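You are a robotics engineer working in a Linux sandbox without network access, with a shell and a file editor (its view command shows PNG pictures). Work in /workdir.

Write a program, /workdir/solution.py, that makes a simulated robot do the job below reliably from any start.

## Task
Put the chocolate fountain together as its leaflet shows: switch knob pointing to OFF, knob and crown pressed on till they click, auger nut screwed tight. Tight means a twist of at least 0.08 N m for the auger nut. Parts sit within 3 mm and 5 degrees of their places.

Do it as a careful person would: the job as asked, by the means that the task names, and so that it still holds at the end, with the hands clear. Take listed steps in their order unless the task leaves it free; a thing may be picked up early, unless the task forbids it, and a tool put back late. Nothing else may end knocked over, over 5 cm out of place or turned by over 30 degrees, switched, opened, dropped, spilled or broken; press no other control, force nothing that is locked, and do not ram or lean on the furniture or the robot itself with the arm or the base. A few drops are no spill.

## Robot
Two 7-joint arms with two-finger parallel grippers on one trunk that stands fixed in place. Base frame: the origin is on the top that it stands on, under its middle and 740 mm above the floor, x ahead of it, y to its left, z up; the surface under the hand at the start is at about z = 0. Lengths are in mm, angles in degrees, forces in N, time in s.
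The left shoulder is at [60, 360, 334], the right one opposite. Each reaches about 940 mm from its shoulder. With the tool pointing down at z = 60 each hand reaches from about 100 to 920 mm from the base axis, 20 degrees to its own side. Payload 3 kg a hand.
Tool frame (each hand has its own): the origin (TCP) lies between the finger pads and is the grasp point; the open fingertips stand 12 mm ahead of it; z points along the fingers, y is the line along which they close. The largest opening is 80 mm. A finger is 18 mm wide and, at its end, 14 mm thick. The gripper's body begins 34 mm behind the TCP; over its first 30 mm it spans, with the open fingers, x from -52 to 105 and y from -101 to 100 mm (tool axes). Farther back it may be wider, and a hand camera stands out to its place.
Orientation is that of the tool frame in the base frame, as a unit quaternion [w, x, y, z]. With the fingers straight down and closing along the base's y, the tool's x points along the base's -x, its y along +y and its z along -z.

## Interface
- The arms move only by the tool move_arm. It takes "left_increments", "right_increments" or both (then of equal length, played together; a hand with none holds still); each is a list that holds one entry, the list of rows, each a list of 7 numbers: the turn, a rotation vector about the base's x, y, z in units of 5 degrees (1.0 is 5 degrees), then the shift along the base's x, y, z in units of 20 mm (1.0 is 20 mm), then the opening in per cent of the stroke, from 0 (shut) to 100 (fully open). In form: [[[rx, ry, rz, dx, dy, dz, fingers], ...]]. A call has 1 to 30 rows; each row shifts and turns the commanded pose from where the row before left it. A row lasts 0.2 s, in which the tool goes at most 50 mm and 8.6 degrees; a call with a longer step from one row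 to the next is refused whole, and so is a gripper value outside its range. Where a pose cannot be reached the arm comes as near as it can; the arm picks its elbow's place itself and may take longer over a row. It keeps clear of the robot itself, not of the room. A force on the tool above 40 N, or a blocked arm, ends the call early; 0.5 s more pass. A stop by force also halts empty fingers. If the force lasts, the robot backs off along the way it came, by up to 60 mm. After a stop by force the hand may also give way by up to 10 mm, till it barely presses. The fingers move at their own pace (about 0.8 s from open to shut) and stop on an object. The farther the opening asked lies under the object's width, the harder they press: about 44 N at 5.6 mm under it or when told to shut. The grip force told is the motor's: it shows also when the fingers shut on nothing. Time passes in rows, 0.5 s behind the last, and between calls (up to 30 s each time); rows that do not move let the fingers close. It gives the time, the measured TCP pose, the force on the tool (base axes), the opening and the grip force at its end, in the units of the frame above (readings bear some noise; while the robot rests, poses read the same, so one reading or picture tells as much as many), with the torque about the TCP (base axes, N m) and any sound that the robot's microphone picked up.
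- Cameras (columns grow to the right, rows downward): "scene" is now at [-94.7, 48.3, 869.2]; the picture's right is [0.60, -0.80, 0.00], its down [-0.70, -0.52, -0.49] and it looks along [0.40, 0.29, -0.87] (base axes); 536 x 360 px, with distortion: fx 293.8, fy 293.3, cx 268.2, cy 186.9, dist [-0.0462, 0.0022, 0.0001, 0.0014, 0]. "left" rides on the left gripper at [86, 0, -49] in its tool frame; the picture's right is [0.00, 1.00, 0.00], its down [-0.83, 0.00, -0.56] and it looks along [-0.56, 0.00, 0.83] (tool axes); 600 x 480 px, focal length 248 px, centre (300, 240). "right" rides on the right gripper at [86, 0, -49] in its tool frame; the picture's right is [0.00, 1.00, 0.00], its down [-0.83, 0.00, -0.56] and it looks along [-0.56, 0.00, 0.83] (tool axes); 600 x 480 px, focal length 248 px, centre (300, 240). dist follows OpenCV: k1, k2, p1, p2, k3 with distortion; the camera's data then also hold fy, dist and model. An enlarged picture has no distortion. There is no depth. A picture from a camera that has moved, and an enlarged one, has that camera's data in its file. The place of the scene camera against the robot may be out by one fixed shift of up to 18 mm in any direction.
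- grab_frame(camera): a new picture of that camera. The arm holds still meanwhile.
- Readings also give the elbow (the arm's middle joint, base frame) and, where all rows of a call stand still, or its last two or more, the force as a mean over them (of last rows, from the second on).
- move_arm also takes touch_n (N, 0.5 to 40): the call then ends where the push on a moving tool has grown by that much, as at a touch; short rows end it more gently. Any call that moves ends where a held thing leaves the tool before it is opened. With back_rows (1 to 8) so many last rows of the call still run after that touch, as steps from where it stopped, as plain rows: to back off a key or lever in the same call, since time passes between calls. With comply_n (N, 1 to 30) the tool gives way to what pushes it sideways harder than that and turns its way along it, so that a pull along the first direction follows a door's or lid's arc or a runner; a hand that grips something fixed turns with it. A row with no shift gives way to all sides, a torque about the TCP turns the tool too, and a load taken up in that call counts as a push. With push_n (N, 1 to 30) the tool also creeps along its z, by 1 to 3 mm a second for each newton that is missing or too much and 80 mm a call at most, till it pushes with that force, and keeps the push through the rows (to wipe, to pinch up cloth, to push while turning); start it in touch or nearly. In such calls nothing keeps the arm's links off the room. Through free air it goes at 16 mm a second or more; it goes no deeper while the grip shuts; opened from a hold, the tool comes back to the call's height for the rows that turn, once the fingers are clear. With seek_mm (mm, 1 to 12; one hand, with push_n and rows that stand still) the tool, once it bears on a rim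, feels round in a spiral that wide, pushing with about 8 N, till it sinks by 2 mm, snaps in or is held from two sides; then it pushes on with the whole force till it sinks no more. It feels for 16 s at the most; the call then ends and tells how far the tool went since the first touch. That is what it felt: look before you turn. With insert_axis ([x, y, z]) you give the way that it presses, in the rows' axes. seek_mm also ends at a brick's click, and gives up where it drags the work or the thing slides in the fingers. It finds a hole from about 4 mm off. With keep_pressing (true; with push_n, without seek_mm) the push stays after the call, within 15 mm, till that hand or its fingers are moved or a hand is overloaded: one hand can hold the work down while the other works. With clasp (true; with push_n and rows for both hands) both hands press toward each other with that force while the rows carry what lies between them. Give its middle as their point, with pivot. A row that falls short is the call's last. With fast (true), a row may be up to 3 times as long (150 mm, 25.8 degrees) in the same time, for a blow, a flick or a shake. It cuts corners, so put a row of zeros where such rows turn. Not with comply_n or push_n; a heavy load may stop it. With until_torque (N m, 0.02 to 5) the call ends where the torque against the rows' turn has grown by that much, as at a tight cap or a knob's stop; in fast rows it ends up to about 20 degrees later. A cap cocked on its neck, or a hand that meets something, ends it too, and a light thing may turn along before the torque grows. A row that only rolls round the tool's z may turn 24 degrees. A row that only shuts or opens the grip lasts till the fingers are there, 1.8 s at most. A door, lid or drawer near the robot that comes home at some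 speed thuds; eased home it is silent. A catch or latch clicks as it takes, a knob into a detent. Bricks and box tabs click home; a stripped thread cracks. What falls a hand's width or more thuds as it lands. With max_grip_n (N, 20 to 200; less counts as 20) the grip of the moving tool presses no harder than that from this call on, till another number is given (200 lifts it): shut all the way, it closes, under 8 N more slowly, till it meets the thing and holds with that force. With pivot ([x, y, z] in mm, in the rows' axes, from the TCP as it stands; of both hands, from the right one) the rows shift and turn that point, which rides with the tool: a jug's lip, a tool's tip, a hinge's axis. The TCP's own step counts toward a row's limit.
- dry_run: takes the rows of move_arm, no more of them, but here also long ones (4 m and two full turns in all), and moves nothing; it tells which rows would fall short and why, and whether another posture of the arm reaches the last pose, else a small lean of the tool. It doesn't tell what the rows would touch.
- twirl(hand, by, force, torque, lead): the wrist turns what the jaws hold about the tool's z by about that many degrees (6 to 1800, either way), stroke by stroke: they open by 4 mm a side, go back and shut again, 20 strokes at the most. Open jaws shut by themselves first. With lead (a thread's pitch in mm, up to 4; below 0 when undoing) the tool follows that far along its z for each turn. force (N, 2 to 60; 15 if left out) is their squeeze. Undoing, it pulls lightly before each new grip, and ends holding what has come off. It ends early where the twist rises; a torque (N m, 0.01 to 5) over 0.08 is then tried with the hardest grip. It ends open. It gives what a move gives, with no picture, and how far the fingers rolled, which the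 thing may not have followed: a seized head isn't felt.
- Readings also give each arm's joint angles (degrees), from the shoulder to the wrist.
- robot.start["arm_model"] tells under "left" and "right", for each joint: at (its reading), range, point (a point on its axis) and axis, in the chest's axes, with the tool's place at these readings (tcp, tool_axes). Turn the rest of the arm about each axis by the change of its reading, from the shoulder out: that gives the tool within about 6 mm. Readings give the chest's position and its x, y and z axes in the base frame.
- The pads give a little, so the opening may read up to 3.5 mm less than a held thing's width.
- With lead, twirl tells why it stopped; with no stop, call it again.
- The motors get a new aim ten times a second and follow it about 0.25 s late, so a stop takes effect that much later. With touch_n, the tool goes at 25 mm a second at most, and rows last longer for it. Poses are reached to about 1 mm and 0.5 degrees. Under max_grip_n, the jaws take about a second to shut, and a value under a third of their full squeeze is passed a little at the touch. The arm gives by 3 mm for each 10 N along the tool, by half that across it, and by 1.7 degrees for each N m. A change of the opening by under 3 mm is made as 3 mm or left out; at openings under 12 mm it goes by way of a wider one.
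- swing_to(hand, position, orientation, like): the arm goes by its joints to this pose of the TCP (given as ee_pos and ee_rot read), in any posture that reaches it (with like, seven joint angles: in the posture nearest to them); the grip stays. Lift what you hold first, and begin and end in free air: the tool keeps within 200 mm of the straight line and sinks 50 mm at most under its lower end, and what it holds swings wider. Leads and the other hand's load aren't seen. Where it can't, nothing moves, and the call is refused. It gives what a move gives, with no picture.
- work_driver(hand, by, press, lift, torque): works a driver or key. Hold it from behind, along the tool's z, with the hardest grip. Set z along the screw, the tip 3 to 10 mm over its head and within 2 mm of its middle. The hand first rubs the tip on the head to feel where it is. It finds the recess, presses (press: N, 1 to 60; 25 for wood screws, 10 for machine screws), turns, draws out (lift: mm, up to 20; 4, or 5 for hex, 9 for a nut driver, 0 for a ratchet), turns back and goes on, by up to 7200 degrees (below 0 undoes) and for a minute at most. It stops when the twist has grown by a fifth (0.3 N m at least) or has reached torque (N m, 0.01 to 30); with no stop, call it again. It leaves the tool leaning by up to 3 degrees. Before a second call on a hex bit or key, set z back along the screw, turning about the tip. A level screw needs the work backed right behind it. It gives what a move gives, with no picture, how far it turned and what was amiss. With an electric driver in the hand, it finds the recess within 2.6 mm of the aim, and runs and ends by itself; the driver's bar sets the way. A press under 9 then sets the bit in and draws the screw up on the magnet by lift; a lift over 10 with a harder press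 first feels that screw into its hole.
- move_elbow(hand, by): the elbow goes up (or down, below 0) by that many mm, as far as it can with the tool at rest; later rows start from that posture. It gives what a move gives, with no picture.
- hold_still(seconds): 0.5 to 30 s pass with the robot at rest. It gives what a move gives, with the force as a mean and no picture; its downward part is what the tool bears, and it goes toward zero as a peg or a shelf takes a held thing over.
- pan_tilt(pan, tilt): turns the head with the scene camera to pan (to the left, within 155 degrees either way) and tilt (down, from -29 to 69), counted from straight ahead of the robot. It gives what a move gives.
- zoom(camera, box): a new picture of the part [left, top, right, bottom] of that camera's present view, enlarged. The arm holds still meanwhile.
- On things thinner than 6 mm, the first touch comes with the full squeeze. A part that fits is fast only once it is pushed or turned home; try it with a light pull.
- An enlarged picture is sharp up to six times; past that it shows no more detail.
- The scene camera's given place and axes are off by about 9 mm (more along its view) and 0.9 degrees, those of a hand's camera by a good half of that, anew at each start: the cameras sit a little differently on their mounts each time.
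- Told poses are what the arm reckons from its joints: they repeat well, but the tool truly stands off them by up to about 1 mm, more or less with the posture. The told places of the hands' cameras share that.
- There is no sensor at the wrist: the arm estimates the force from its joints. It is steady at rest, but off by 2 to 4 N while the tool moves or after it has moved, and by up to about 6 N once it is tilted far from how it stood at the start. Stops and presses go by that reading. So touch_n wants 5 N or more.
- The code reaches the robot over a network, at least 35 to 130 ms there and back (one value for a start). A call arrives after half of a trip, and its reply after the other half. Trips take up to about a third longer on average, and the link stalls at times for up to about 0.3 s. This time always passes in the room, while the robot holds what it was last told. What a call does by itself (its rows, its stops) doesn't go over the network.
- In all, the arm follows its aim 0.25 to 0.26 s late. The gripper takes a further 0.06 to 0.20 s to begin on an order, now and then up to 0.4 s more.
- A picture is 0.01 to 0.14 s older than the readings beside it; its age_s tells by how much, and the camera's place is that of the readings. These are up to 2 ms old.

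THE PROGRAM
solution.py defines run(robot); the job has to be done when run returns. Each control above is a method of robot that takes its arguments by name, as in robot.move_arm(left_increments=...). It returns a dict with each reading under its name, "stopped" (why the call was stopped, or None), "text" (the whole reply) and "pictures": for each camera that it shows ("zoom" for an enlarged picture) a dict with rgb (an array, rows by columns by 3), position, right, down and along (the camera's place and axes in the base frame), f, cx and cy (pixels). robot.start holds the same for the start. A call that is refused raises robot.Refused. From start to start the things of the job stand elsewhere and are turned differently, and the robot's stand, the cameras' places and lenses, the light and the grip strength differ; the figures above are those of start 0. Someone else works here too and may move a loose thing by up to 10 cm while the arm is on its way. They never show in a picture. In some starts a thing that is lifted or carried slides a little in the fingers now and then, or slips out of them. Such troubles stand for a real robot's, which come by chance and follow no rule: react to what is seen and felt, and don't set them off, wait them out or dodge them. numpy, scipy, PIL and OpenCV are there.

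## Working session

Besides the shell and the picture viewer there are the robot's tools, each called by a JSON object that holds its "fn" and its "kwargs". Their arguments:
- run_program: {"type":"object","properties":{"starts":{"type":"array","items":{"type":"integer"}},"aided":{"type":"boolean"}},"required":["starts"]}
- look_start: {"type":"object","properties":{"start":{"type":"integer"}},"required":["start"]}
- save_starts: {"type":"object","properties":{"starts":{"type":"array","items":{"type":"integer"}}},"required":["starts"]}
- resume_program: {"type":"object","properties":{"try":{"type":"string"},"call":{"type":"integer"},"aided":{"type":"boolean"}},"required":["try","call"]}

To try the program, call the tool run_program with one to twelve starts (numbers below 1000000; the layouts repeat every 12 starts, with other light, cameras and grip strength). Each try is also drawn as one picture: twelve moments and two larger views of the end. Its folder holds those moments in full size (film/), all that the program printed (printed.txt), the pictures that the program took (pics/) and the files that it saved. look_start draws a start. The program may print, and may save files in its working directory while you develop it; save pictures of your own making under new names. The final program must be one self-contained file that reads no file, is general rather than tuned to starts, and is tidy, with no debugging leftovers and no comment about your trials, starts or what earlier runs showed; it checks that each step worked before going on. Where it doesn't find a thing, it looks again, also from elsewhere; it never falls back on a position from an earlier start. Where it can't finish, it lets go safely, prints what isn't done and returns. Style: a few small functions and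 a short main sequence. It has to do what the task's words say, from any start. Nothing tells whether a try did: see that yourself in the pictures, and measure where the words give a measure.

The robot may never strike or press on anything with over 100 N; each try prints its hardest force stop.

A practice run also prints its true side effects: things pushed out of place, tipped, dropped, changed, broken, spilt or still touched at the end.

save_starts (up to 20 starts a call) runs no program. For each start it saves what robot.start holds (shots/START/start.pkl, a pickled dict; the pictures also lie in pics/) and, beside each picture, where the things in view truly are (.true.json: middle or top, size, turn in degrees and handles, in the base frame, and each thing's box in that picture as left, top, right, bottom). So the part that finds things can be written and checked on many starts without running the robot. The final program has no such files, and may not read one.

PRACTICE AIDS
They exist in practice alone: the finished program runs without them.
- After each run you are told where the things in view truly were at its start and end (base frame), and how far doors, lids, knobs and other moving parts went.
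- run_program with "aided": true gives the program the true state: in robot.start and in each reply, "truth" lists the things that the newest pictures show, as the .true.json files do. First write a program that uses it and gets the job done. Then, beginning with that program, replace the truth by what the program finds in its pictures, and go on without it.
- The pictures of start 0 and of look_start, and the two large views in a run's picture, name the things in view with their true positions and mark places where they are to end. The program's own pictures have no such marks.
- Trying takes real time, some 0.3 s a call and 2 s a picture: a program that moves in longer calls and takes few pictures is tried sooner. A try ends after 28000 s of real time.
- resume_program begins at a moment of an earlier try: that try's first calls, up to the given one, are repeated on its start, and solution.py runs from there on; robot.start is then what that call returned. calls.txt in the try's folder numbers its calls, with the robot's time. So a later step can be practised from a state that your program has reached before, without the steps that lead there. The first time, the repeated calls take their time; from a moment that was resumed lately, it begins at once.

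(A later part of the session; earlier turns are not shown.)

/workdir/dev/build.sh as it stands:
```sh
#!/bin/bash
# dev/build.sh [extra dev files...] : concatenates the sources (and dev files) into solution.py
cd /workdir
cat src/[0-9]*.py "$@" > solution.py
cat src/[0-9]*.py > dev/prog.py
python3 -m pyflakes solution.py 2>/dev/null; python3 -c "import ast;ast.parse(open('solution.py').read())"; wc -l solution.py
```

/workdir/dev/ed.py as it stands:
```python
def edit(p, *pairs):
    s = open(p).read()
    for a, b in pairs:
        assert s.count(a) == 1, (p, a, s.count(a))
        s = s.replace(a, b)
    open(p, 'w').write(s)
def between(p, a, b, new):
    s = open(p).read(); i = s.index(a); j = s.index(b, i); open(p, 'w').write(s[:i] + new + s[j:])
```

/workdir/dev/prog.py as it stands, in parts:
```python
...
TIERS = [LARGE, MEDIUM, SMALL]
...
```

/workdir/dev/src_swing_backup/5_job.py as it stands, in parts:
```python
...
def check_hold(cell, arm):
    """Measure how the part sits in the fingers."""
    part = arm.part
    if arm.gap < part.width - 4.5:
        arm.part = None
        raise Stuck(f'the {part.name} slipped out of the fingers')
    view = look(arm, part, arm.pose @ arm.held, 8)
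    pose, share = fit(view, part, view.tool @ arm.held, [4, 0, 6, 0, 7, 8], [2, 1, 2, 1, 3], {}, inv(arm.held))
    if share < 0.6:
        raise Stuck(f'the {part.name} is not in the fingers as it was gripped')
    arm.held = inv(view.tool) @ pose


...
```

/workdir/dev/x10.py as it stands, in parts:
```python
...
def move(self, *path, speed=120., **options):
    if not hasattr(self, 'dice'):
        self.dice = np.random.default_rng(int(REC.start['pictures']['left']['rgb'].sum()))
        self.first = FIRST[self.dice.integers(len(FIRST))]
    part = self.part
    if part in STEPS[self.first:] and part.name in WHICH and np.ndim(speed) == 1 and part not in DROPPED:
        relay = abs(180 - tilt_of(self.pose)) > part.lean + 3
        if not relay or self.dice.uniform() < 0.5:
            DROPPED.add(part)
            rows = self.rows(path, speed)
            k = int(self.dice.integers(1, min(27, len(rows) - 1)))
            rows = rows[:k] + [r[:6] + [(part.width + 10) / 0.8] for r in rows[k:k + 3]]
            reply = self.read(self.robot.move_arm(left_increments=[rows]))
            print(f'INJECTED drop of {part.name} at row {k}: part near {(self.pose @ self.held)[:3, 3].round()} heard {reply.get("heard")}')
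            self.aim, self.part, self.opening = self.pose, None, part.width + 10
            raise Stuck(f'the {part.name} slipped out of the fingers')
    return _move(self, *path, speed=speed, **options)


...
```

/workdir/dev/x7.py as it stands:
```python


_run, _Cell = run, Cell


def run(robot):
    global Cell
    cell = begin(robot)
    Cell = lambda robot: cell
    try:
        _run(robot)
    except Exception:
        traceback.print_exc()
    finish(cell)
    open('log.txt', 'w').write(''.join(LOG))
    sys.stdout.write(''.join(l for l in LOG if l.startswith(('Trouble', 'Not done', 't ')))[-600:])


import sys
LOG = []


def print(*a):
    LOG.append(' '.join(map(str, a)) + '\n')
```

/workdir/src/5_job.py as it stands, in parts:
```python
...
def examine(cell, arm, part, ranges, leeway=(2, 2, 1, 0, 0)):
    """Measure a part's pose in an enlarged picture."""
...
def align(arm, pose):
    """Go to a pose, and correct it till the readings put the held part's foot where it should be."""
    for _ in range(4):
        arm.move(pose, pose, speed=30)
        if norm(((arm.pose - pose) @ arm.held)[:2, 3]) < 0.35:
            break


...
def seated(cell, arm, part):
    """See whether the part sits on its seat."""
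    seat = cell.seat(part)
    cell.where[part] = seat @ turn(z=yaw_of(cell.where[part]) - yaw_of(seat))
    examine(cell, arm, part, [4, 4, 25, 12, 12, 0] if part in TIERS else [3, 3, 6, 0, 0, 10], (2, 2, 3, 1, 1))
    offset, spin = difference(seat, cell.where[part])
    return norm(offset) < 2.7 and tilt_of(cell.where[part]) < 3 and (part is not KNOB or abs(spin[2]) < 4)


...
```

View /workdir/v/a.png

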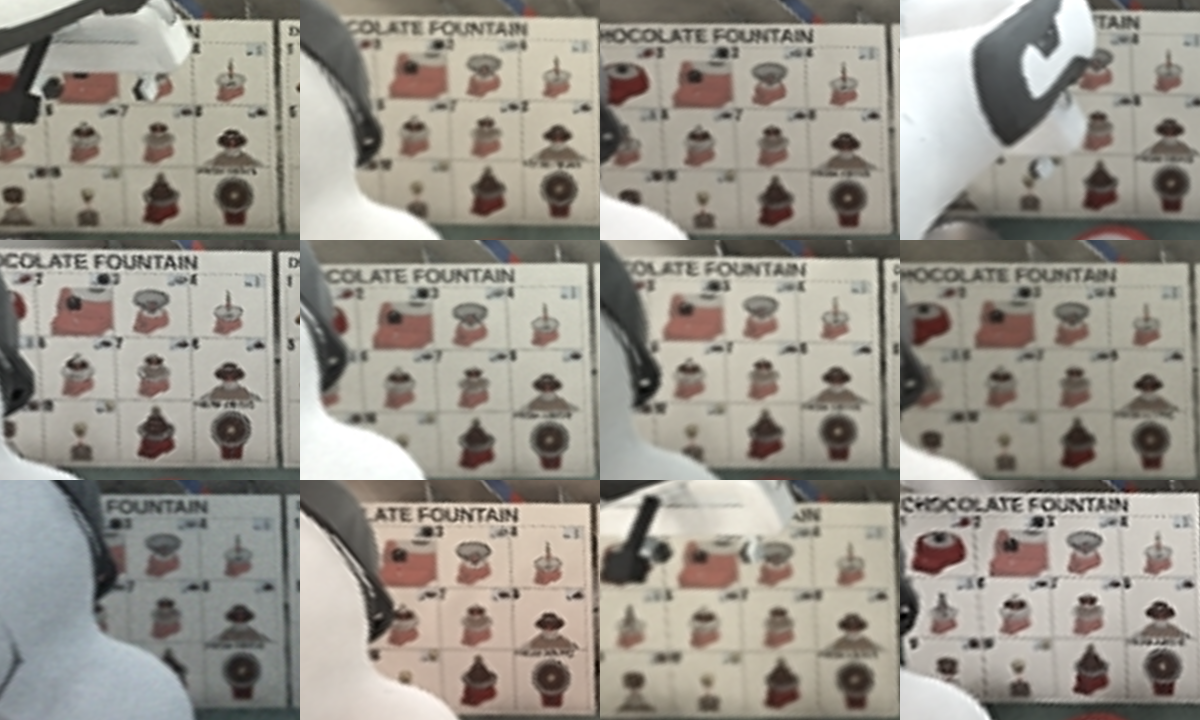

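```bash
cd /workdir; cat > /tmp/e.py <<'EOF'
from ed import *
edit('src/5_job.py',
("""[:2, 3]) < 0.35:""", """[:2, 3]) < 0.45:"""),
("""    examine(cell, arm, part, [4, 4, 25, 12, 12, 0] if part in TIERS else [3, 3, 6, 0, 0, 10], (2, 2, 3, 1, 1))
""", """    ranges = [4, 4, 25, 12, 12, 0] if part in TIERS else [3, 3, 6, 0, 0, 10]
    examine(cell, arm, part, ranges, (2, 2, 3, 0, 0) if part in cell.fastened else (2, 2, 3, 1, 1))
"""))
edit('dev/dbg.py', ("< 0.35", "< 0.45"))
EOF
PYTHONPATH=dev python3 /tmp/e.py; for f in runs/0[1-5]*/log.txt runs/0[1-3]*/printed.txt; do grep -H -A3 "left the tool" $f 2>/dev/null | grep "left the tool\|TRUE\|Trouble" | sed 's/move_arm stopped=stopped in//; s/(left hand): the held thing left the tool//; s/F=.*//; s/runs.//; s/.log.txt.//; s/.printed.txt.//' | awk '{printf "%s | ", $0} END {if (NR) print ""}' | sed 's/0[0-9][0-9]_start[0-9]*Trouble: the//g; s/slipped out of the fingers//g; s/0[0-9][0-9]_start[0-9]*TRUE//g' | cut -c1-330; done
```

```text
038_start27[157] t=229.5  row 4  z=[410.3, 576.7, 147.7]  |  basin . |  basin [410.0, 630.0, 22.0] [0.0, 44.0] yaw -76.0 tilt 0 | 
039_start37[49] t=87.5  row 24  z=[105.6, 779.7, 62.3]  |  switch knob . |  switch knob [157.0, 786.0, 9.0] [0.0, 17.0] yaw 76.0 tilt 0 | 
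040_start49[249] t=373.4  row 5  z=[278.7, 720.7, 135.0]  |  medium tier . |  medium tier [222.0, 757.0, 19.0] [-3.0, 40.0] yaw 41.0 tilt 7 | 
040_start55[248] t=386.3  row 10  z=[396.8, 590.4, 228.4]  |  medium tier . |  medium tier [368.0, 637.0, 13.0] [0.0, 25.0] yaw -33.0 tilt 0 | 
040_start58[70] t=110.9  row 4  z=[116.5, 757.8, 54.6]  |  switch knob . |  switch knob [107.0, 750.0, 9.0] [0.0, 17.0] yaw 142.0 tilt 0 | 
040_start59[171] t=258.5  row 8  z=[217.2, 759.2, 167.2]  |  tower . |  tower [336.0, 738.0, 21.0] [-37.0, 78.0] yaw -117.0 tilt 98 | 
042_start69[197] t=307.7  row 10  z=[398.9, 647.0, 301.8]  |  tower . | 042_start69[324] t=690.1  row 3  z=[201.4, 747.0, 206.4]  |  tower . | 
042_start72[70] t=120.1  row 6  z=[100.8, 758.1, 81.0]  |  switch knob . | 042_start72[200] t=342.8  row 6  z=[385.5, 533.0, 127.1]  |  basin . | 042_start72[300] t=496.8  row 7  z=[396.3, 623.5, 274.9]  |  tower . | 
042_start75[203] t=297.7  row 6  z=[400.3, 310.3, 62.8]  |  large tier . | 
042_start76[111] t=160.9  row 5  z=[392.7, 586.7, 109.0]  |  basin . | 042_start76[149] t=226.5  row 3  z=[395.3, 553.8, 115.3]  |  basin . | 
042_start77[65] t=104.5  row 6  z=[98.3, 776.9, 57.2]  |  switch knob . | 
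049_start81[50] t=81.3  row 7  z=[316.4, 336.7, 75.9]  |  switch knob . |  switch knob [313.0, 295.0, 9.0] [0.0, 17.0] yaw 5.0 tilt 0 | 
049_start83[277] t=518.1  row 6  z=[348.8, 664.5, 158.9]  |  auger . |  auger [349.0, 664.0, 67.0] [0.0, 134.0] yaw -120.0 tilt 0 | 049_start83[350] t=680.0  row 4  z=[308.7, 711.3, 219.2]  |  tower . |  tower [335.0, 850.0, 22.0] [-34.0, 77.0] yaw -39.0 tilt 98 | 
049_start88[101] t=171.0  row 15  z=[99.3, 779.6, 63.3]  |  switch knob . |  switch knob [103.0, 780.0, 9.0] [0.0, 17.0] yaw -94.0 tilt 0 | 049_start88[173] t=284.9  row 5  z=[384.5, 690.5, 46.6]  |  basin . |  basin [385.0, 690.0, 22.0] [0.0, 44.0] yaw -65.0 tilt 0 | 
050_start101[108] t=168.7  row 7  z=[385.7, 689.5, 64.5]  |  basin . | 
050_start102[212] t=334.3  row 3  z=[412.6, 313.3, 86.8]  |  large tier . |  large tier [404.0, 310.0, 13.0] [0.0, 26.0] yaw -87.0 tilt 0 | 050_start102[271] t=448.2  row 7  z=[240.5, 389.2, 227.9]  |  medium tier . |  medium tier [250.0, 369.0, 13.0] [0.0, 25.0] yaw -64.0 tilt 0 | 050_start102[316] t=544.8  row 5  z=[168.0, 759
050_start95[279] t=428.9  row 5  z=[350.1, 279.6, 94.8]  |  small tier . |  small tier [349.0, 262.0, 12.0] [0.0, 24.0] yaw -77.0 tilt 0 | 
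050_start96[325] t=517.9  row 10  z=[407.4, 323.1, 150.0]  |  crown . |  crown [436.0, 275.0, 9.0] [0.0, 18.0] yaw 71.0 tilt 180 | 
051_start113[119] t=167.7  row 5  z=[401.9, 564.3, 117.4]  |  basin . |  basin [404.0, 620.0, 22.0] [0.0, 44.0] yaw -85.0 tilt 0 | 
036_start2[140] t=196.7  row 8  z=[372.3, 542.7, 271.0]  |  auger [336.0, 582.0, 68.0] [1.0, 135.0] yaw -80.0 tilt 1 | 
```

```bash
cd /workdir; sed -i 's/k = int(self.dice.integers(1, min(27, len(rows) - 1)))/k = int(self.dice.integers(1, min(11, len(rows) - 1)))/' dev/x10.py; sed -i 's/^FIRST = .*/FIRST = [0, 1, 2, 3, 3, 4]/' dev/x10.py; dev/build.sh dev/dbg.py dev/x7.py dev/x10.py; cp -r src dev/src_052; cat dev/rec.py
```

```text
1718 solution.py
"""recovery digest of runs"""
import sys, re, glob
for r in sys.argv[1:]:
  for d in sorted(glob.glob(f'/workdir/runs/{r}*')):
    print('==', d.split('/')[-1]); out = []; last = None; on = False; lines = open(d + '/log.txt').read().split('\n')
    num = lambda s: ','.join(str(round(float(x))) for x in re.findall(r'-?\d+\.?\d*', s))
    for i, l in enumerate(lines):
        if m := re.match(r'INJECTED drop of (.*) at row.*near (\[.*\])', l): out.append(f'\nDROP {m[1]} @{num(m[2])}'); on = m[1]
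        elif l.startswith('Trouble'):
            t = l[13:].replace('left arm cannot reach the place', 'REACH').replace('fingers met something beside the', 'MET').replace('is not where it was expected', 'LOST').replace('slipped out of the fingers', 'SLIP').replace('is not in the fingers as it was gripped', 'HOLD?')
            if not (on and 'SLIP' in t and out[-1].startswith('\nDROP')): out.append('T:' + t)
            on = True; last = None if 'SLIP' in t else last
        elif on and (m := re.match(r'TRUE (.*) (\[.*\]) \[.*yaw (\S+) tilt (\S+)', l)):
            s = f'TRUE {m[1].split()[0]} {num(m[2])} tilt {m[4]}'
            if not last or max(abs(a - b) for a, b in zip(map(int, num(m[2]).split(',')), last)) > 4: out.append(s); last = list(map(int, num(m[2]).split(',')))
        elif m := re.match(r'.*any_way_up.* from (\[.*?\]) middle (\[.*?\]).* tilt (\S+) share (\S+)', l):
            out.append(f'awu({num(m[2])} t{m[3]} {m[4]})' if float(m[4]) > .5 else f'-{m[4][1:]}')
        elif 'checkpoint' in l and '_done' in l:
            if on: out.append('OK\n')
            on = False; last = None
        elif 'passed its limit' in l: out.append('40N!')
        elif 'Error' in l or 'REFUSED' in l: out.append(l[:150])
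    print(' '.join(out).replace('\n \n', '\n').strip())
```

{"fn": "run_program", "kwargs": {"starts": [116,117,118,119,120,121,122,123], "aided": true}}

```text
start 116: the program ran to its end; ended at 1318 s after 667 calls; force stops 0; side effects: none; picture: runs/052_start116/film.png
truly, at the start (base frame, mm): fountain base middle [316.0, 471.0, 40.0], turned -91.0 degrees; steel basin middle [385.0, 690.0, 22.0], turned -65.0 degrees; auger middle [180.0, 654.0, 79.0], turned -81.0 degrees; tower middle [202.0, 754.0, 65.0], turned -71.0 degrees; large tier middle [404.0, 312.0, 13.0], turned -94.0 degrees; medium tier middle [249.0, 327.0, 13.0], turned -90.0 degrees; small tier middle [310.0, 195.0, 12.0], turned -90.0 degrees; switch knob middle [125.0, 226.0, 9.0], turned -22.0 degrees; crown middle [392.0, 152.0, 9.0], turned -55.0 degrees; auger nut middle [204.0, 581.0, 12.0], turned -103.0 degrees; thumb nut middle [309.0, -76.0, 123.0], turned -90.0 degrees; pump leaflet middle [589.0, 140.0, 133.0], turned -90.0 degrees; thumb nut middle [265.0, 1.0, 123.0], turned -90.0 degrees; clamp ring middle [265.0, -39.0, 116.0], turned -90.0 degrees; pump housing middle [265.0, -67.0, 97.0], turned -90.0 degrees; thumb nut middle [221.0, -76.0, 123.0], turned -90.0 degrees
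truly, at the end (base frame, mm): fountain base middle [342.0, 480.0, 40.0], turned -88.0 degrees; steel basin middle [370.0, 480.0, 74.0], turned -87.0 degrees; auger middle [370.0, 481.0, 133.0], turned -89.0 degrees; tower middle [366.0, 474.0, 120.0], turned 153.0 degrees; large tier middle [370.0, 482.0, 108.0], turned -95.0 degrees; medium tier middle [369.0, 481.0, 135.0], turned 7.0 degrees; small tier middle [369.0, 481.0, 159.0], turned 17.0 degrees; switch knob middle [268.0, 477.0, 35.0], turned -88.0 degrees; crown middle [369.0, 481.0, 185.0], turned -18.0 degrees; auger nut middle [370.0, 481.0, 203.0], turned -166.0 degrees; thumb nut middle [309.0, -76.0, 123.0], turned -90.0 degrees; drying stand middle [180.0, 654.0, 12.0], turned -101.0 degrees; thumb nut middle [221.0, -76.0, 123.0], turned -90.0 degrees; clamp ring middle [265.0, -39.0, 116.0], turned -90.0 degrees; pump housing middle [265.0, -67.0, 97.0], turned -90.0 degrees; lock cap middle [265.0, -50.0, 94.0], turned -90.0 degrees
Trouble: the auger slipped out of the fingers.
Trouble: the tower slipped out of the fingers.
Trouble: the large tier slipped out of the fingers.
Trouble: the medium tier slipped out of the fingers.
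Trouble: the small tier slipped out of the fingers.
Trouble: the crown slipped out of the fingers.
Trouble: the auger nut slipped out of the fingers.
t 1317.8 calls 667

start 117: the program ran to its end; ended at 1219 s after 628 calls; force stops 0; side effects: none; picture: runs/052_start117/film.png
truly, at the start (base frame, mm): fountain base middle [352.0, 480.0, 40.0], turned -91.0 degrees; steel basin middle [386.0, 692.0, 22.0], turned -68.0 degrees; auger middle [215.0, 649.0, 79.0], turned -76.0 degrees; tower middle [202.0, 794.0, 65.0], turned -52.0 degrees; large tier middle [400.0, 312.0, 13.0], turned -94.0 degrees; medium tier middle [232.0, 315.0, 13.0], turned -77.0 degrees; small tier middle [310.0, 195.0, 12.0], turned -90.0 degrees; switch knob middle [215.0, 218.0, 9.0], turned -48.0 degrees; crown middle [439.0, 192.0, 9.0], turned -95.0 degrees; auger nut middle [154.0, 492.0, 12.0], turned -67.0 degrees; pump leaflet middle [589.0, 140.0, 133.0], turned -90.0 degrees; prize wheel leaflet middle [675.0, -187.0, 133.0], turned 0.0 degrees; drying stand middle [215.0, 649.0, 12.0], turned -96.0 degrees; gable middle [953.0, 90.0, 66.0], turned 180.0 degrees; thumb nut middle [309.0, -76.0, 123.0], turned -90.0 degrees; feeder leaflet middle [791.0, 320.0, 133.0], turned 90.0 degrees
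truly, at the end (base frame, mm): fountain base middle [352.0, 480.0, 40.0], turned -91.0 degrees; steel basin middle [380.0, 480.0, 74.0], turned -90.0 degrees; auger middle [379.0, 480.0, 133.0], turned -97.0 degrees; tower middle [387.0, 480.0, 120.0], turned -90.0 degrees; large tier middle [380.0, 480.0, 108.0], turned -20.0 degrees; medium tier middle [378.0, 480.0, 135.0], turned 87.0 degrees; small tier middle [379.0, 480.0, 159.0], turned -78.0 degrees; switch knob middle [277.0, 482.0, 35.0], turned -91.0 degrees; crown middle [379.0, 480.0, 185.0], turned -60.0 degrees; auger nut middle [379.0, 480.0, 203.0], turned -46.0 degrees; thumb nut middle [309.0, -76.0, 123.0], turned -90.0 degrees; drying stand middle [215.0, 649.0, 12.0], turned -96.0 degrees; thumb nut middle [221.0, -76.0, 123.0], turned -90.0 degrees; clamp ring middle [265.0, -39.0, 116.0], turned -90.0 degrees; pump housing middle [265.0, -67.0, 97.0], turned -90.0 degrees; coin trap middle [265.0, -50.0, 86.0], turned -90.0 degrees
Trouble: the large tier slipped out of the fingers.
Trouble: the medium tier slipped out of the fingers.
Trouble: the left arm cannot reach the place.
Trouble: the left arm cannot reach the place.
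Trouble: the left arm cannot reach the place.
Trouble: the small tier slipped out of the fingers.
Trouble: the crown slipped out of the fingers.
Trouble: the auger nut slipped out of the fingers.
t 1218.8 calls 628

start 118: the program ran to its end; ended at 1183 s after 606 calls; force stops 0; side effects: none; picture: runs/052_start118/film.png
truly, at the start (base frame, mm): fountain base middle [355.0, 476.0, 40.0], turned -85.0 degrees; steel basin middle [382.0, 703.0, 22.0], turned -72.0 degrees; auger middle [146.0, 596.0, 79.0], turned -46.0 degrees; tower middle [234.0, 812.0, 65.0], turned -17.0 degrees; large tier middle [400.0, 310.0, 13.0], turned -90.0 degrees; medium tier middle [234.0, 307.0, 13.0], turned -102.0 degrees; small tier middle [310.0, 195.0, 12.0], turned -90.0 degrees; switch knob middle [163.0, 190.0, 9.0], turned -35.0 degrees; crown middle [440.0, 188.0, 9.0], turned -73.0 degrees; auger nut middle [221.0, 619.0, 12.0], turned -89.0 degrees; thumb nut middle [309.0, -76.0, 123.0], turned -90.0 degrees; thumb nut middle [265.0, 1.0, 123.0], turned -90.0 degrees; pump leaflet middle [589.0, 140.0, 133.0], turned -90.0 degrees; clamp ring middle [265.0, -39.0, 116.0], turned -90.0 degrees; pump housing middle [265.0, -67.0, 97.0], turned -90.0 degrees; thumb nut middle [221.0, -76.0, 123.0], turned -90.0 degrees
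truly, at the end (base frame, mm): fountain base middle [355.0, 476.0, 40.0], turned -85.0 degrees; steel basin middle [383.0, 478.0, 74.0], turned -89.0 degrees; auger middle [383.0, 479.0, 133.0], turned -86.0 degrees; tower middle [391.0, 480.0, 120.0], turned -68.0 degrees; large tier middle [383.0, 477.0, 108.0], turned -159.0 degrees; medium tier middle [383.0, 478.0, 135.0], turned -50.0 degrees; small tier middle [382.0, 478.0, 159.0], turned -54.0 degrees; switch knob middle [281.0, 470.0, 35.0], turned -85.0 degrees; crown middle [181.0, 330.0, 20.0], turned -171.0 degrees; auger nut middle [221.0, 619.0, 12.0], turned -89.0 degrees; thumb nut middle [309.0, -76.0, 123.0], turned -90.0 degrees; thumb nut middle [221.0, -76.0, 123.0], turned -90.0 degrees; clamp ring middle [265.0, -39.0, 116.0], turned -90.0 degrees; pump housing middle [265.0, -67.0, 97.0], turned -90.0 degrees; lock cap middle [265.0, -50.0, 94.0], turned -90.0 degrees; drying stand middle [146.0, 596.0, 12.0], turned -66.0 degrees
Trouble: the large tier slipped out of the fingers.
Trouble: the large tier slipped out of the fingers.
Trouble: the medium tier slipped out of the fingers.
Trouble: the small tier slipped out of the fingers.
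Trouble: the crown slipped out of the fingers.
Trouble: the left arm cannot reach the place.
Trouble: the left arm cannot reach the place.
Trouble: the left arm cannot reach the place.
Trouble: the left arm cannot reach the place.
Trouble: the left arm cannot reach the place.
Not done: crown, auger nut
t 1183.1 calls 606

start 119: the program ran to its end; ended at 1515 s after 725 calls; force stops 0; side effects: none; picture: runs/052_start119/film.png
truly, at the start (base frame, mm): fountain base middle [355.0, 481.0, 40.0], turned -89.0 degrees; steel basin middle [385.0, 690.0, 22.0], turned -65.0 degrees; tower middle [222.0, 766.0, 65.0], turned -42.0 degrees; large tier middle [390.0, 316.0, 13.0], turned -85.0 degrees; medium tier middle [221.0, 333.0, 13.0], turned -98.0 degrees; small tier middle [310.0, 195.0, 12.0], turned -90.0 degrees; switch knob middle [231.0, 196.0, 9.0], turned 4.0 degrees; crown middle [403.0, 138.0, 9.0], turned -91.0 degrees; pump leaflet middle [589.0, 140.0, 133.0], turned -90.0 degrees; thumb nut middle [309.0, -76.0, 123.0], turned -90.0 degrees; fountain leaflet middle [589.0, 570.0, 133.0], turned -90.0 degrees; thumb nut middle [265.0, 1.0, 123.0], turned -90.0 degrees; prize wheel leaflet middle [675.0, -187.0, 133.0], turned 0.0 degrees; clamp ring middle [265.0, -39.0, 116.0], turned -90.0 degrees; pump housing middle [265.0, -67.0, 97.0], turned -90.0 degrees; thumb nut middle [221.0, -76.0, 123.0], turned -90.0 degrees
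truly, at the end (base frame, mm): fountain base middle [355.0, 481.0, 40.0], turned -89.0 degrees; steel basin middle [382.0, 482.0, 74.0], turned -88.0 degrees; auger middle [383.0, 481.0, 133.0], turned -94.0 degrees; tower middle [379.0, 475.0, 120.0], turned 152.0 degrees; large tier middle [383.0, 482.0, 108.0], turned -80.0 degrees; medium tier middle [382.0, 482.0, 135.0], turned -2.0 degrees; small tier middle [383.0, 482.0, 159.0], turned -29.0 degrees; switch knob middle [281.0, 479.0, 35.0], turned -89.0 degrees; crown middle [382.0, 482.0, 185.0], turned -21.0 degrees; auger nut middle [383.0, 481.0, 203.0], turned 136.0 degrees; thumb nut middle [309.0, -76.0, 123.0], turned -90.0 degrees; thumb nut middle [221.0, -76.0, 123.0], turned -90.0 degrees; clamp ring middle [265.0, -39.0, 116.0], turned -90.0 degrees; drying stand middle [147.0, 621.0, 12.0], turned -62.0 degrees; pump housing middle [265.0, -67.0, 97.0], turned -90.0 degrees; lock cap middle [265.0, -50.0, 94.0], turned -90.0 degrees
Trouble: the auger slipped out of the fingers.
Trouble: the tower slipped out of the fingers.
Trouble: the large tier slipped out of the fingers.
Trouble: the medium tier slipped out of the fingers.
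Trouble: the small tier slipped out of the fingers.
Trouble: the crown is not where it was expected.
Trouble: the crown slipped out of the fingers.
Trouble: the auger nut slipped out of the fingers.
t 1514.6 calls 725

start 120: the program ran to its end; ended at 1212 s after 588 calls; force stops 0; side effects: cf large is still touched; picture: runs/052_start120/film.png
truly, at the start (base frame, mm): fountain base middle [335.0, 466.0, 40.0], turned -92.0 degrees; steel basin middle [385.0, 690.0, 22.0], turned -65.0 degrees; tower middle [236.0, 808.0, 65.0], turned -31.0 degrees; large tier middle [400.0, 310.0, 13.0], turned -90.0 degrees; medium tier middle [217.0, 311.0, 13.0], turned -100.0 degrees; small tier middle [310.0, 195.0, 12.0], turned -90.0 degrees; switch knob middle [110.0, 253.0, 9.0], turned -20.0 degrees; crown middle [402.0, 175.0, 9.0], turned -70.0 degrees; pump leaflet middle [589.0, 140.0, 133.0], turned -90.0 degrees; fountain leaflet middle [589.0, 570.0, 133.0], turned -90.0 degrees; thumb nut middle [309.0, -76.0, 123.0], turned -90.0 degrees; thumb nut middle [265.0, 1.0, 123.0], turned -90.0 degrees; prize wheel leaflet middle [675.0, -187.0, 133.0], turned 0.0 degrees; clamp ring middle [265.0, -39.0, 116.0], turned -90.0 degrees; pump housing middle [265.0, -67.0, 97.0], turned -90.0 degrees; thumb nut middle [221.0, -76.0, 123.0], turned -90.0 degrees
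truly, at the end (base frame, mm): fountain base middle [335.0, 467.0, 40.0], turned -92.0 degrees; steel basin middle [363.0, 466.0, 74.0], turned -93.0 degrees; auger middle [362.0, 465.0, 133.0], turned 178.0 degrees; tower middle [365.0, 458.0, 120.0], turned -146.0 degrees; large tier middle [233.0, 794.0, 309.0], turned 17.0 degrees; medium tier middle [217.0, 311.0, 13.0], turned -100.0 degrees; small tier middle [310.0, 195.0, 12.0], turned -90.0 degrees; switch knob middle [260.0, 469.0, 35.0], turned -92.0 degrees; crown middle [402.0, 175.0, 9.0], turned -70.0 degrees; auger nut middle [176.0, 554.0, 12.0], turned -99.0 degrees; thumb nut middle [309.0, -76.0, 123.0], turned -90.0 degrees; drying stand middle [199.0, 650.0, 12.0], turned -106.0 degrees; thumb nut middle [221.0, -76.0, 123.0], turned -90.0 degrees; clamp ring middle [265.0, -39.0, 116.0], turned -90.0 degrees; pump housing middle [265.0, -67.0, 97.0], turned -90.0 degrees; lock cap middle [265.0, -50.0, 94.0], turned -90.0 degrees
fingers.
Trouble: the basin slipped out of the fingers.
Trouble: the auger slipped out of the fingers.
Trouble: the tower slipped out of the fingers.
Trouble: the tower slipped out of the fingers.
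Trouble: the large tier slipped out of the fingers.
Trouble: the large tier slipped out of the fingers.
Trouble: the fingers did not close on the large tier.
Trouble: the fingers did not close on the large tier.
Trouble: the fingers did not close on the large tier.
Trouble: the fingers did not close on the large tier.
Not done: large tier, medium tier, small tier, crown, auger nut
t 1212.1 calls 588

start 121: the program ran to its end; ended at 2081 s after 999 calls; force stops 1, the hardest at 40 N; side effects: none; picture: runs/052_start121/film.png
truly, at the start (base frame, mm): fountain base middle [345.0, 480.0, 40.0], turned -93.0 degrees; steel basin middle [385.0, 690.0, 22.0], turned -65.0 degrees; auger middle [223.0, 688.0, 79.0], turned -52.0 degrees; tower middle [121.0, 655.0, 65.0], turned -57.0 degrees; large tier middle [400.0, 310.0, 13.0], turned -90.0 degrees; medium tier middle [269.0, 330.0, 13.0], turned -95.0 degrees; small tier middle [310.0, 195.0, 12.0], turned -90.0 degrees; switch knob middle [170.0, 248.0, 9.0], turned 8.0 degrees; crown middle [416.0, 200.0, 9.0], turned -81.0 degrees; auger nut middle [185.0, 471.0, 12.0], turned -77.0 degrees; pump leaflet middle [589.0, 140.0, 133.0], turned -90.0 degrees; thumb nut middle [309.0, -76.0, 123.0], turned -90.0 degrees; thumb nut middle [265.0, 1.0, 123.0], turned -90.0 degrees; clamp ring middle [265.0, -39.0, 116.0], turned -90.0 degrees; pump housing middle [265.0, -67.0, 97.0], turned -90.0 degrees; thumb nut middle [221.0, -76.0, 123.0], turned -90.0 degrees
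truly, at the end (base frame, mm): fountain base middle [345.0, 480.0, 40.0], turned -94.0 degrees; steel basin middle [372.0, 479.0, 74.0], turned 26.0 degrees; auger middle [372.0, 479.0, 133.0], turned -94.0 degrees; tower middle [380.0, 478.0, 120.0], turned -94.0 degrees; large tier middle [371.0, 479.0, 108.0], turned -10.0 degrees; medium tier middle [371.0, 480.0, 135.0], turned -51.0 degrees; small tier middle [371.0, 479.0, 159.0], turned -148.0 degrees; switch knob middle [270.0, 485.0, 35.0], turned -94.0 degrees; crown middle [372.0, 479.0, 185.0], turned -84.0 degrees; auger nut middle [372.0, 479.0, 203.0], turned -144.0 degrees; thumb nut middle [309.0, -76.0, 123.0], turned -90.0 degrees; drying stand middle [222.0, 687.0, 12.0], turned -72.0 degrees; thumb nut middle [221.0, -76.0, 123.0], turned -90.0 degrees; clamp ring middle [265.0, -39.0, 116.0], turned -90.0 degrees; pump housing middle [265.0, -67.0, 97.0], turned -90.0 degrees; lock cap middle [265.0, -50.0, 94.0], turned -90.0 degrees
le: the tower slipped out of the fingers.
Trouble: the tower slipped out of the fingers.
Trouble: the tower slipped out of the fingers.
Trouble: the large tier slipped out of the fingers.
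Trouble: the medium tier slipped out of the fingers.
Trouble: the small tier slipped out of the fingers.
Trouble: the small tier slipped out of the fingers.
Trouble: the left arm cannot reach the place.
Trouble: the left arm cannot reach the place.
Trouble: the crown slipped out of the fingers.
Trouble: the left arm was stopped on its way.
Trouble: the auger nut slipped out of the fingers.
t 2081.1 calls 999

start 122: the program ran to its end; ended at 2658 s after 1177 calls; force stops 0; side effects: cf nut is still touched; picture: runs/052_start122/film.png
truly, at the start (base frame, mm): fountain base middle [357.0, 466.0, 40.0], turned -89.0 degrees; steel basin middle [385.0, 690.0, 22.0], turned -65.0 degrees; auger middle [219.0, 636.0, 79.0], turned -93.0 degrees; tower middle [367.0, 831.0, 65.0], turned -39.0 degrees; large tier middle [400.0, 310.0, 13.0], turned -90.0 degrees; medium tier middle [208.0, 315.0, 13.0], turned -103.0 degrees; small tier middle [310.0, 195.0, 12.0], turned -90.0 degrees; switch knob middle [208.0, 216.0, 9.0], turned -46.0 degrees; crown middle [449.0, 160.0, 9.0], turned -75.0 degrees; auger nut middle [172.0, 499.0, 12.0], turned -71.0 degrees; pump leaflet middle [589.0, 140.0, 133.0], turned -90.0 degrees; prize wheel leaflet middle [675.0, -187.0, 133.0], turned 0.0 degrees; thumb nut middle [309.0, -76.0, 123.0], turned -90.0 degrees; drying stand middle [219.0, 636.0, 12.0], turned -113.0 degrees; thumb nut middle [265.0, 1.0, 123.0], turned -90.0 degrees; clamp ring middle [265.0, -39.0, 116.0], turned -90.0 degrees
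truly, at the end (base frame, mm): fountain base middle [357.0, 466.0, 40.0], turned -89.0 degrees; steel basin middle [385.0, 466.0, 74.0], turned 150.0 degrees; tower middle [393.0, 466.0, 120.0], turned -90.0 degrees; large tier middle [385.0, 467.0, 108.0], turned -95.0 degrees; medium tier middle [385.0, 467.0, 135.0], turned -50.0 degrees; small tier middle [385.0, 466.0, 159.0], turned 15.0 degrees; switch knob middle [282.0, 465.0, 35.0], turned -90.0 degrees; crown middle [385.0, 466.0, 185.0], turned 8.0 degrees; auger nut middle [206.0, 790.0, 339.0], turned -33.0 degrees; thumb nut middle [309.0, -76.0, 123.0], turned -90.0 degrees; drying stand middle [219.0, 636.0, 12.0], turned -113.0 degrees; thumb nut middle [221.0, -76.0, 123.0], turned -90.0 degrees; clamp ring middle [265.0, -39.0, 116.0], turned -90.0 degrees; pump housing middle [265.0, -67.0, 97.0], turned -90.0 degrees; coin trap middle [265.0, -50.0, 86.0], turned -90.0 degrees; thumb nut middle [265.0, 1.0, 123.0], turned -90.0 degrees
 the large tier slipped out of the fingers.
Trouble: the medium tier slipped out of the fingers.
Trouble: the small tier slipped out of the fingers.
Trouble: the crown slipped out of the fingers.
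Trouble: the fingers met something beside the crown.
Trouble: the fingers did not close on the auger nut.
Trouble: the fingers did not close on the auger nut.
Trouble: the left arm cannot reach the place.
Trouble: the fingers did not close on the auger nut.
Trouble: the fingers did not close on the auger nut.
Trouble: the fingers did not close on the auger nut.
Not done: auger nut
t 2657.6 calls 1177

start 123: the program ran to its end; ended at 1580 s after 792 calls; force stops 0; side effects: none; picture: runs/052_start123/film.png
truly, at the start (base frame, mm): fountain base middle [357.0, 477.0, 40.0], turned -96.0 degrees; steel basin middle [385.0, 690.0, 22.0], turned -65.0 degrees; auger middle [174.0, 642.0, 79.0], turned -59.0 degrees; tower middle [133.0, 739.0, 65.0], turned -3.0 degrees; large tier middle [400.0, 310.0, 13.0], turned -90.0 degrees; medium tier middle [215.0, 317.0, 13.0], turned -82.0 degrees; small tier middle [310.0, 195.0, 12.0], turned -90.0 degrees; switch knob middle [100.0, 240.0, 9.0], turned 0.0 degrees; crown middle [439.0, 185.0, 9.0], turned -76.0 degrees; auger nut middle [189.0, 508.0, 12.0], turned -119.0 degrees; pump leaflet middle [589.0, 140.0, 133.0], turned -90.0 degrees; drying stand middle [174.0, 642.0, 12.0], turned -79.0 degrees; prize wheel leaflet middle [675.0, -187.0, 133.0], turned 0.0 degrees; thumb nut middle [309.0, -76.0, 123.0], turned -90.0 degrees; thumb nut middle [265.0, 1.0, 123.0], turned -90.0 degrees; clamp ring middle [265.0, -39.0, 116.0], turned -90.0 degrees
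truly, at the end (base frame, mm): fountain base middle [357.0, 477.0, 40.0], turned -96.0 degrees; steel basin middle [385.0, 474.0, 74.0], turned -96.0 degrees; auger middle [385.0, 474.0, 133.0], turned -101.0 degrees; tower middle [393.0, 473.0, 120.0], turned -96.0 degrees; large tier middle [384.0, 474.0, 108.0], turned -69.0 degrees; medium tier middle [384.0, 473.0, 135.0], turned -115.0 degrees; small tier middle [384.0, 474.0, 159.0], turned 49.0 degrees; switch knob middle [283.0, 485.0, 35.0], turned -96.0 degrees; crown middle [384.0, 474.0, 185.0], turned -67.0 degrees; auger nut middle [385.0, 474.0, 203.0], turned 147.0 degrees; thumb nut middle [309.0, -76.0, 123.0], turned -90.0 degrees; drying stand middle [174.0, 642.0, 12.0], turned -79.0 degrees; thumb nut middle [221.0, -76.0, 123.0], turned -90.0 degrees; clamp ring middle [265.0, -39.0, 116.0], turned -90.0 degrees; pump housing middle [265.0, -67.0, 97.0], turned -90.0 degrees; lock cap middle [265.0, -50.0, 94.0], turned -90.0 degrees
Trouble: the switch knob slipped out of the fingers.
Trouble: the basin slipped out of the fingers.
Trouble: the auger slipped out of the fingers.
Trouble: the tower slipped out of the fingers.
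Trouble: the large tier slipped out of the fingers.
Trouble: the medium tier slipped out of the fingers.
Trouble: the small tier slipped out of the fingers.
Trouble: the crown slipped out of the fingers.
Trouble: the auger nut slipped out of the fingers.
t 1580.1 calls 792
```

```bash
cd /workdir; python3 dev/rec.py 052 | cut -c1-420
```

```text
== 052_start116
DROP auger @304,597,103 TRUE auger 223,646,67 tilt 0 awu(223,644,67 t0 0.91) TRUE auger 369,481,133 tilt 0 OK
DROP tower @352,650,141 TRUE tower 406,606,19 tilt 98 awu(401,601,25 t97 0.83) TRUE tower 198,779,19 tilt 98 awu(197,772,23 t98 0.78) TRUE tower 366,473,120 tilt 0 OK
DROP large tier @442,351,93 TRUE large 429,335,13 tilt 0 awu(429,335,13 t0 0.96) TRUE large 370,481,108 tilt 0 OK
DROP medium tier @235,367,84 TRUE medium 281,371,13 tilt 0 awu(281,370,13 t0 0.97) TRUE medium 370,481,135 tilt 0 OK
DROP small tier @426,443,199 TRUE small 429,369,12 tilt 0 awu(429,369,12 t0 0.93) TRUE small 369,480,159 tilt 0 OK
DROP crown @388,297,120 TRUE crown 378,270,9 tilt 0 awu(378,269,9 t0 0.99) TRUE crown 369,481,185 tilt 0 OK
DROP auger nut @168,766,43 TRUE auger 187,716,12 tilt 0 awu(187,715,12 t0 0.92) TRUE auger 370,481,203 tilt 0 OK
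== 052_start117
DROP large tier @392,455,230 TRUE large 420,394,60 tilt 73 awu(421,394,60 t73 0.84) TRUE large 379,480,108 tilt 0 OK
DROP medium tier @269,442,150 TRUE medium 270,428,33 tilt 28 awu(270,428,33 t28 0.92) T:REACH. awu(270,428,33 t28 0.89) T:REACH. awu(270,428,33 t28 0.89) T:REACH. awu(270,428,33 t28 0.90) TRUE medium 379,480,135 tilt 0 OK
DROP small tier @368,359,155 TRUE small 371,325,12 tilt 0 awu(372,325,12 t0 0.93) TRUE small 380,480,159 tilt 0 OK
DROP crown @471,354,143 TRUE crown 473,306,9 tilt 0 awu(474,306,9 t0 0.98) TRUE crown 379,480,185 tilt 0 OK
DROP auger nut @201,661,40 TRUE auger 180,579,12 tilt 0 awu(181,579,12 t2 0.92) TRUE auger 379,480,203 tilt 0 OK
== 052_start118
DROP large tier @414,545,238 TRUE large 417,532,106 tilt 124 awu(417,533,105 t124 0.89) TRUE large 103,730,13 tilt 180 awu(102,730,13 t180 0.92) T:large tier SLIP. TRUE large 382,475,169 tilt 46 awu(470,511,45 t110 0.68) TRUE large 383,477,108 tilt 0 awu(383,477,108 t0 0.71) awu(387,469,206 t115 0.55) awu(473,472,100 t67 0.63) -.23 OK
DROP medium tier @430,565,171 TRUE medium 410,609,13 tilt 0 awu(410,610,12 t0 0.97) TRUE medium 383,478,135 tilt 0 OK
DROP small tier @381,255,82 TRUE small 345,214,12 tilt 0 awu(345,215,12 t0 0.94) TRUE small 382,478,159 tilt 0 OK
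DROP crown @415,481,238 TRUE crown 181,330,20 tilt 85 awu(181,330,20 t85 0.90) T:REACH. awu(181,330,20 t85 0.90) T:REACH. awu(181,330,20 t85 0.90) T:REACH. awu(181,331,20 t85 0.91) T:REACH. awu(181,330,20 t85 0.91) T:REACH.
== 052_start119
DROP auger @304,585,98 TRUE auger 242,612,67 tilt 0 -.24 awu(242,613,67 t0 0.91) TRUE auger 383,481,133 tilt 0 OK
DROP tower @384,632,159 TRUE tower 437,631,22 tilt 98 -.39 awu(432,625,24 t98 0.83) TRUE tower 281,731,19 tilt 98 awu(278,725,23 t97 0.83) TRUE tower 378,475,120 tilt 0 OK
DROP large tier @455,332,193 TRUE large 406,296,13 tilt 0 awu(405,297,13 t0 0.98) TRUE large 382,482,108 tilt 0 OK
DROP medium tier @391,602,188 TRUE medium 378,639,13 tilt 0 awu(377,640,12 t0 0.96) TRUE medium 382,482,135 tilt 0 OK
DROP small tier @349,227,97 TRUE small 331,194,12 tilt 0 awu(331,195,12 t0 0.96) TRUE small 383,482,159 tilt 0 OK
 T:crown LOST. TRUE crown 397,65,9 tilt 0 -.15 awu(397,66,9 t1 0.98) 
DROP crown @348,547,210 TRUE crown 352,621,9 tilt 180 awu(351,621,9 t180 0.86) TRUE crown 382,482,185 tilt 0 OK
DROP auger nut @275,687,42 TRUE auger 233,631,12 tilt 0 awu(233,631,12 t2 0.93) TRUE auger 383,481,203 tilt 0 OK
== 052_start120
DROP switch knob @142,671,101 TRUE switch 132,695,9 tilt 0 awu(133,695,8 t1 0.94) TRUE switch 260,469,35 tilt 0 OK
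DROP basin @362,466,118 TRUE basin 408,612,22 tilt 0 awu(408,612,21 t0 0.90) TRUE basin 363,465,74 tilt 0 OK
DROP auger @332,565,103 TRUE auger 308,592,67 tilt 0 -.33 awu(308,592,66 t0 0.87) TRUE auger 363,466,133 tilt 0 OK
DROP tower @382,649,123 TRUE tower 438,652,19 tilt 98 awu(434,648,23 t99 0.74) T:tower SLIP. TRUE tower 365,636,19 tilt 98 -.36 awu(361,632,24 t97 0.79) TRUE tower 221,767,22 tilt 98 awu(220,759,23 t98 0.72) TRUE tower 372,466,120 tilt 0 OK
DROP large tier @393,438,225 TRUE large 425,271,13 tilt 180 awu(426,272,13 t179 0.92) T:large tier SLIP. TRUE large 303,468,101 tilt 118 awu(303,467,100 t118 0.81) T:fingers did not close on the large tier. awu(304,465,99 t119 0.88) T:fingers did not close on the large tier. TRUE large 303,462,101 tilt 119 awu(304,462,100 t119 0.88) T:fingers did not close on the large tier. awu(304,460,100 t118 0.88) T:fingers did n
== 052_start121
DROP basin @361,496,117 TRUE basin 315,563,46 tilt 36 awu(276,353,62 t155 0.75) T:REACH. awu(277,363,76 t167 0.64) -.39 awu(314,564,46 t36 0.89) TRUE basin 373,479,74 tilt 0 OK
DROP auger @282,605,92 TRUE auger 252,651,67 tilt 0 awu(251,652,67 t0 0.88) TRUE auger 372,479,133 tilt 0 OK
DROP tower @229,655,111 TRUE tower 109,583,32 tilt 98 -.31 awu(108,585,24 t98 0.79) TRUE tower 234,737,32 tilt 98 awu(231,737,24 t98 0.81) T:tower SLIP. TRUE tower 92,881,20 tilt 98 -.23 awu(85,878,24 t98 0.76) T:tower SLIP. TRUE tower 159,764,65 tilt 0 awu(165,769,65 t0 0.85) T:tower SLIP. TRUE tower 357,811,33 tilt 98 -.26 awu(356,812,24 t98 0.84) TRUE tower 380,479,120 tilt 0 OK
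DROP large tier @426,391,199 TRUE large 391,384,60 tilt 71 awu(390,385,60 t70 0.90) TRUE large 371,479,108 tilt 0 OK
DROP medium tier @246,740,98 TRUE medium 192,765,13 tilt 0 awu(191,766,12 t0 0.95) TRUE medium 371,480,135 tilt 0 OK
DROP small tier @355,342,127 TRUE small 360,297,12 tilt 0 awu(359,297,12 t0 0.95) T:small tier SLIP. TRUE small 427,223,12 tilt 180 awu(427,223,12 t180 0.92) T:REACH. TRUE small 85,737,12 tilt 180 awu(84,737,12 t180 0.91) T:REACH. TRUE small 341,241,12 tilt 0 awu(340,242,12 t0 0.95) TRUE small 371,480,159 tilt 0 OK
DROP crown @439,236,72 TRUE crown 421,206,9 tilt 0 40N! T:left arm was stopped on its way. awu(420,207,9 t0 0.99) TRUE crown 371,479,185 tilt 0 OK
DROP auger nut @198,659,34 TRUE auger 202,597,12 tilt 0 awu(202,598,12 t0 0.93) TRUE auger 372,479,203 tilt 0 OK
== 052_start122
DROP auger @390,489,118 TRUE auger 369,462,81 tilt 95 -.29 awu(369,462,75 t89 0.61) -.30 awu(370,462,81 t95 0.74) TRUE auger 206,816,12 tilt 90 awu(206,816,11 t90 0.80) TRUE auger 384,466,133 tilt 0 OK
DROP tower @334,516,170 TRUE tower 222,517,32 tilt 98 awu(223,520,23 t98 0.75) T:MET tower. awu(222,520,24 t98 0.72) TRUE tower 100,772,32 tilt 98 awu(102,773,24 t98 0.71) -.37 awu(102,773,24 t98 0.75) TRUE tower 393,466,120 tilt 0 OK
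DROP large tier @421,307,108 TRUE large 412,310,13 tilt 0 awu(413,310,13 t0 0.98) TRUE large 385,467,108 tilt 0 OK
DROP medium tier @255,395,144 TRUE medium 245,353,13 tilt 0 awu(246,353,12 t0 0.95) TRUE medium 385,467,135 tilt 0 OK
DROP small tier @358,381,203 TRUE small 347,336,12 tilt 0 awu(347,336,11 t0 0.95) TRUE small 384,466,159 tilt 0 OK
DROP crown @457,403,201 TRUE crown 468,324,9 tilt 180 awu(469,325,8 t180 0.81) T:MET crown. awu(469,325,9 t180 0.81) TRUE crown 216,749,9 tilt 180 awu(216,750,9 t180 0.85) TRUE crown 221,750,9 tilt 180 awu(221,751,9 t180 0.87) TRUE crown 385,466,185 tilt 0 OK
 T:fingers did not close on the auger nut. TRUE auger 71,470,12 tilt 180 -.38 -.20 -.09 -.37 -.35 T:fingers did not close on the auger nut. -.45 -.18 -.23 -.35 -.25 T:REACH. -.43 -.43 -.23 -.13 -.45 -.23 T:fingers did not close on the auger nut. -0.35 -.40 awu(243,48,23 t58 0.51) -.22 -.22 T:fingers did not close on the auger nut. -.43 -.41 -.21 -.16 -.40 T:fingers did not close on the auger nut.
== 052_start123
DROP switch knob @311,391,78 TRUE switch 304,282,9 tilt 180 awu(304,282,9 t180 0.87) TRUE switch 209,180,9 tilt 0 awu(209,180,9 t0 0.94) TRUE switch 283,485,35 tilt 0 OK
DROP basin @396,535,108 TRUE basin 399,624,22 tilt 0 awu(400,624,22 t0 0.90) TRUE basin 385,474,74 tilt 0 OK
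DROP auger @346,562,105 TRUE auger 308,595,67 tilt 0 -.27 awu(308,594,67 t0 0.90) TRUE auger 385,474,133 tilt 0 OK
DROP tower @237,692,97 TRUE tower 202,722,65 tilt 0 awu(200,714,65 t0 0.86) TRUE tower 393,473,120 tilt 0 OK
DROP large tier @404,303,103 TRUE large 413,317,13 tilt 0 awu(413,316,13 t0 0.96) TRUE large 384,474,108 tilt 0 OK
DROP medium tier @258,538,158 TRUE medium 256,505,34 tilt 27 awu(256,505,34 t27 0.92) TRUE medium 385,473,135 tilt 0 OK
DROP small tier @363,411,212 TRUE small 355,349,12 tilt 0 awu(355,349,12 t0 0.94) TRUE small 384,474,159 tilt 0 OK
DROP crown @424,380,197 TRUE crown 422,330,9 tilt 0 awu(422,329,9 t0 0.96) TRUE crown 385,473,185 tilt 0 OK
DROP auger nut @398,506,205 TRUE auger 476,610,12 tilt 180 awu(477,610,12 t179 0.88) TRUE auger 131,774,12 tilt 180 awu(132,773,12 t180 0.90) TRUE auger 385,474,203 tilt 0 OK
```

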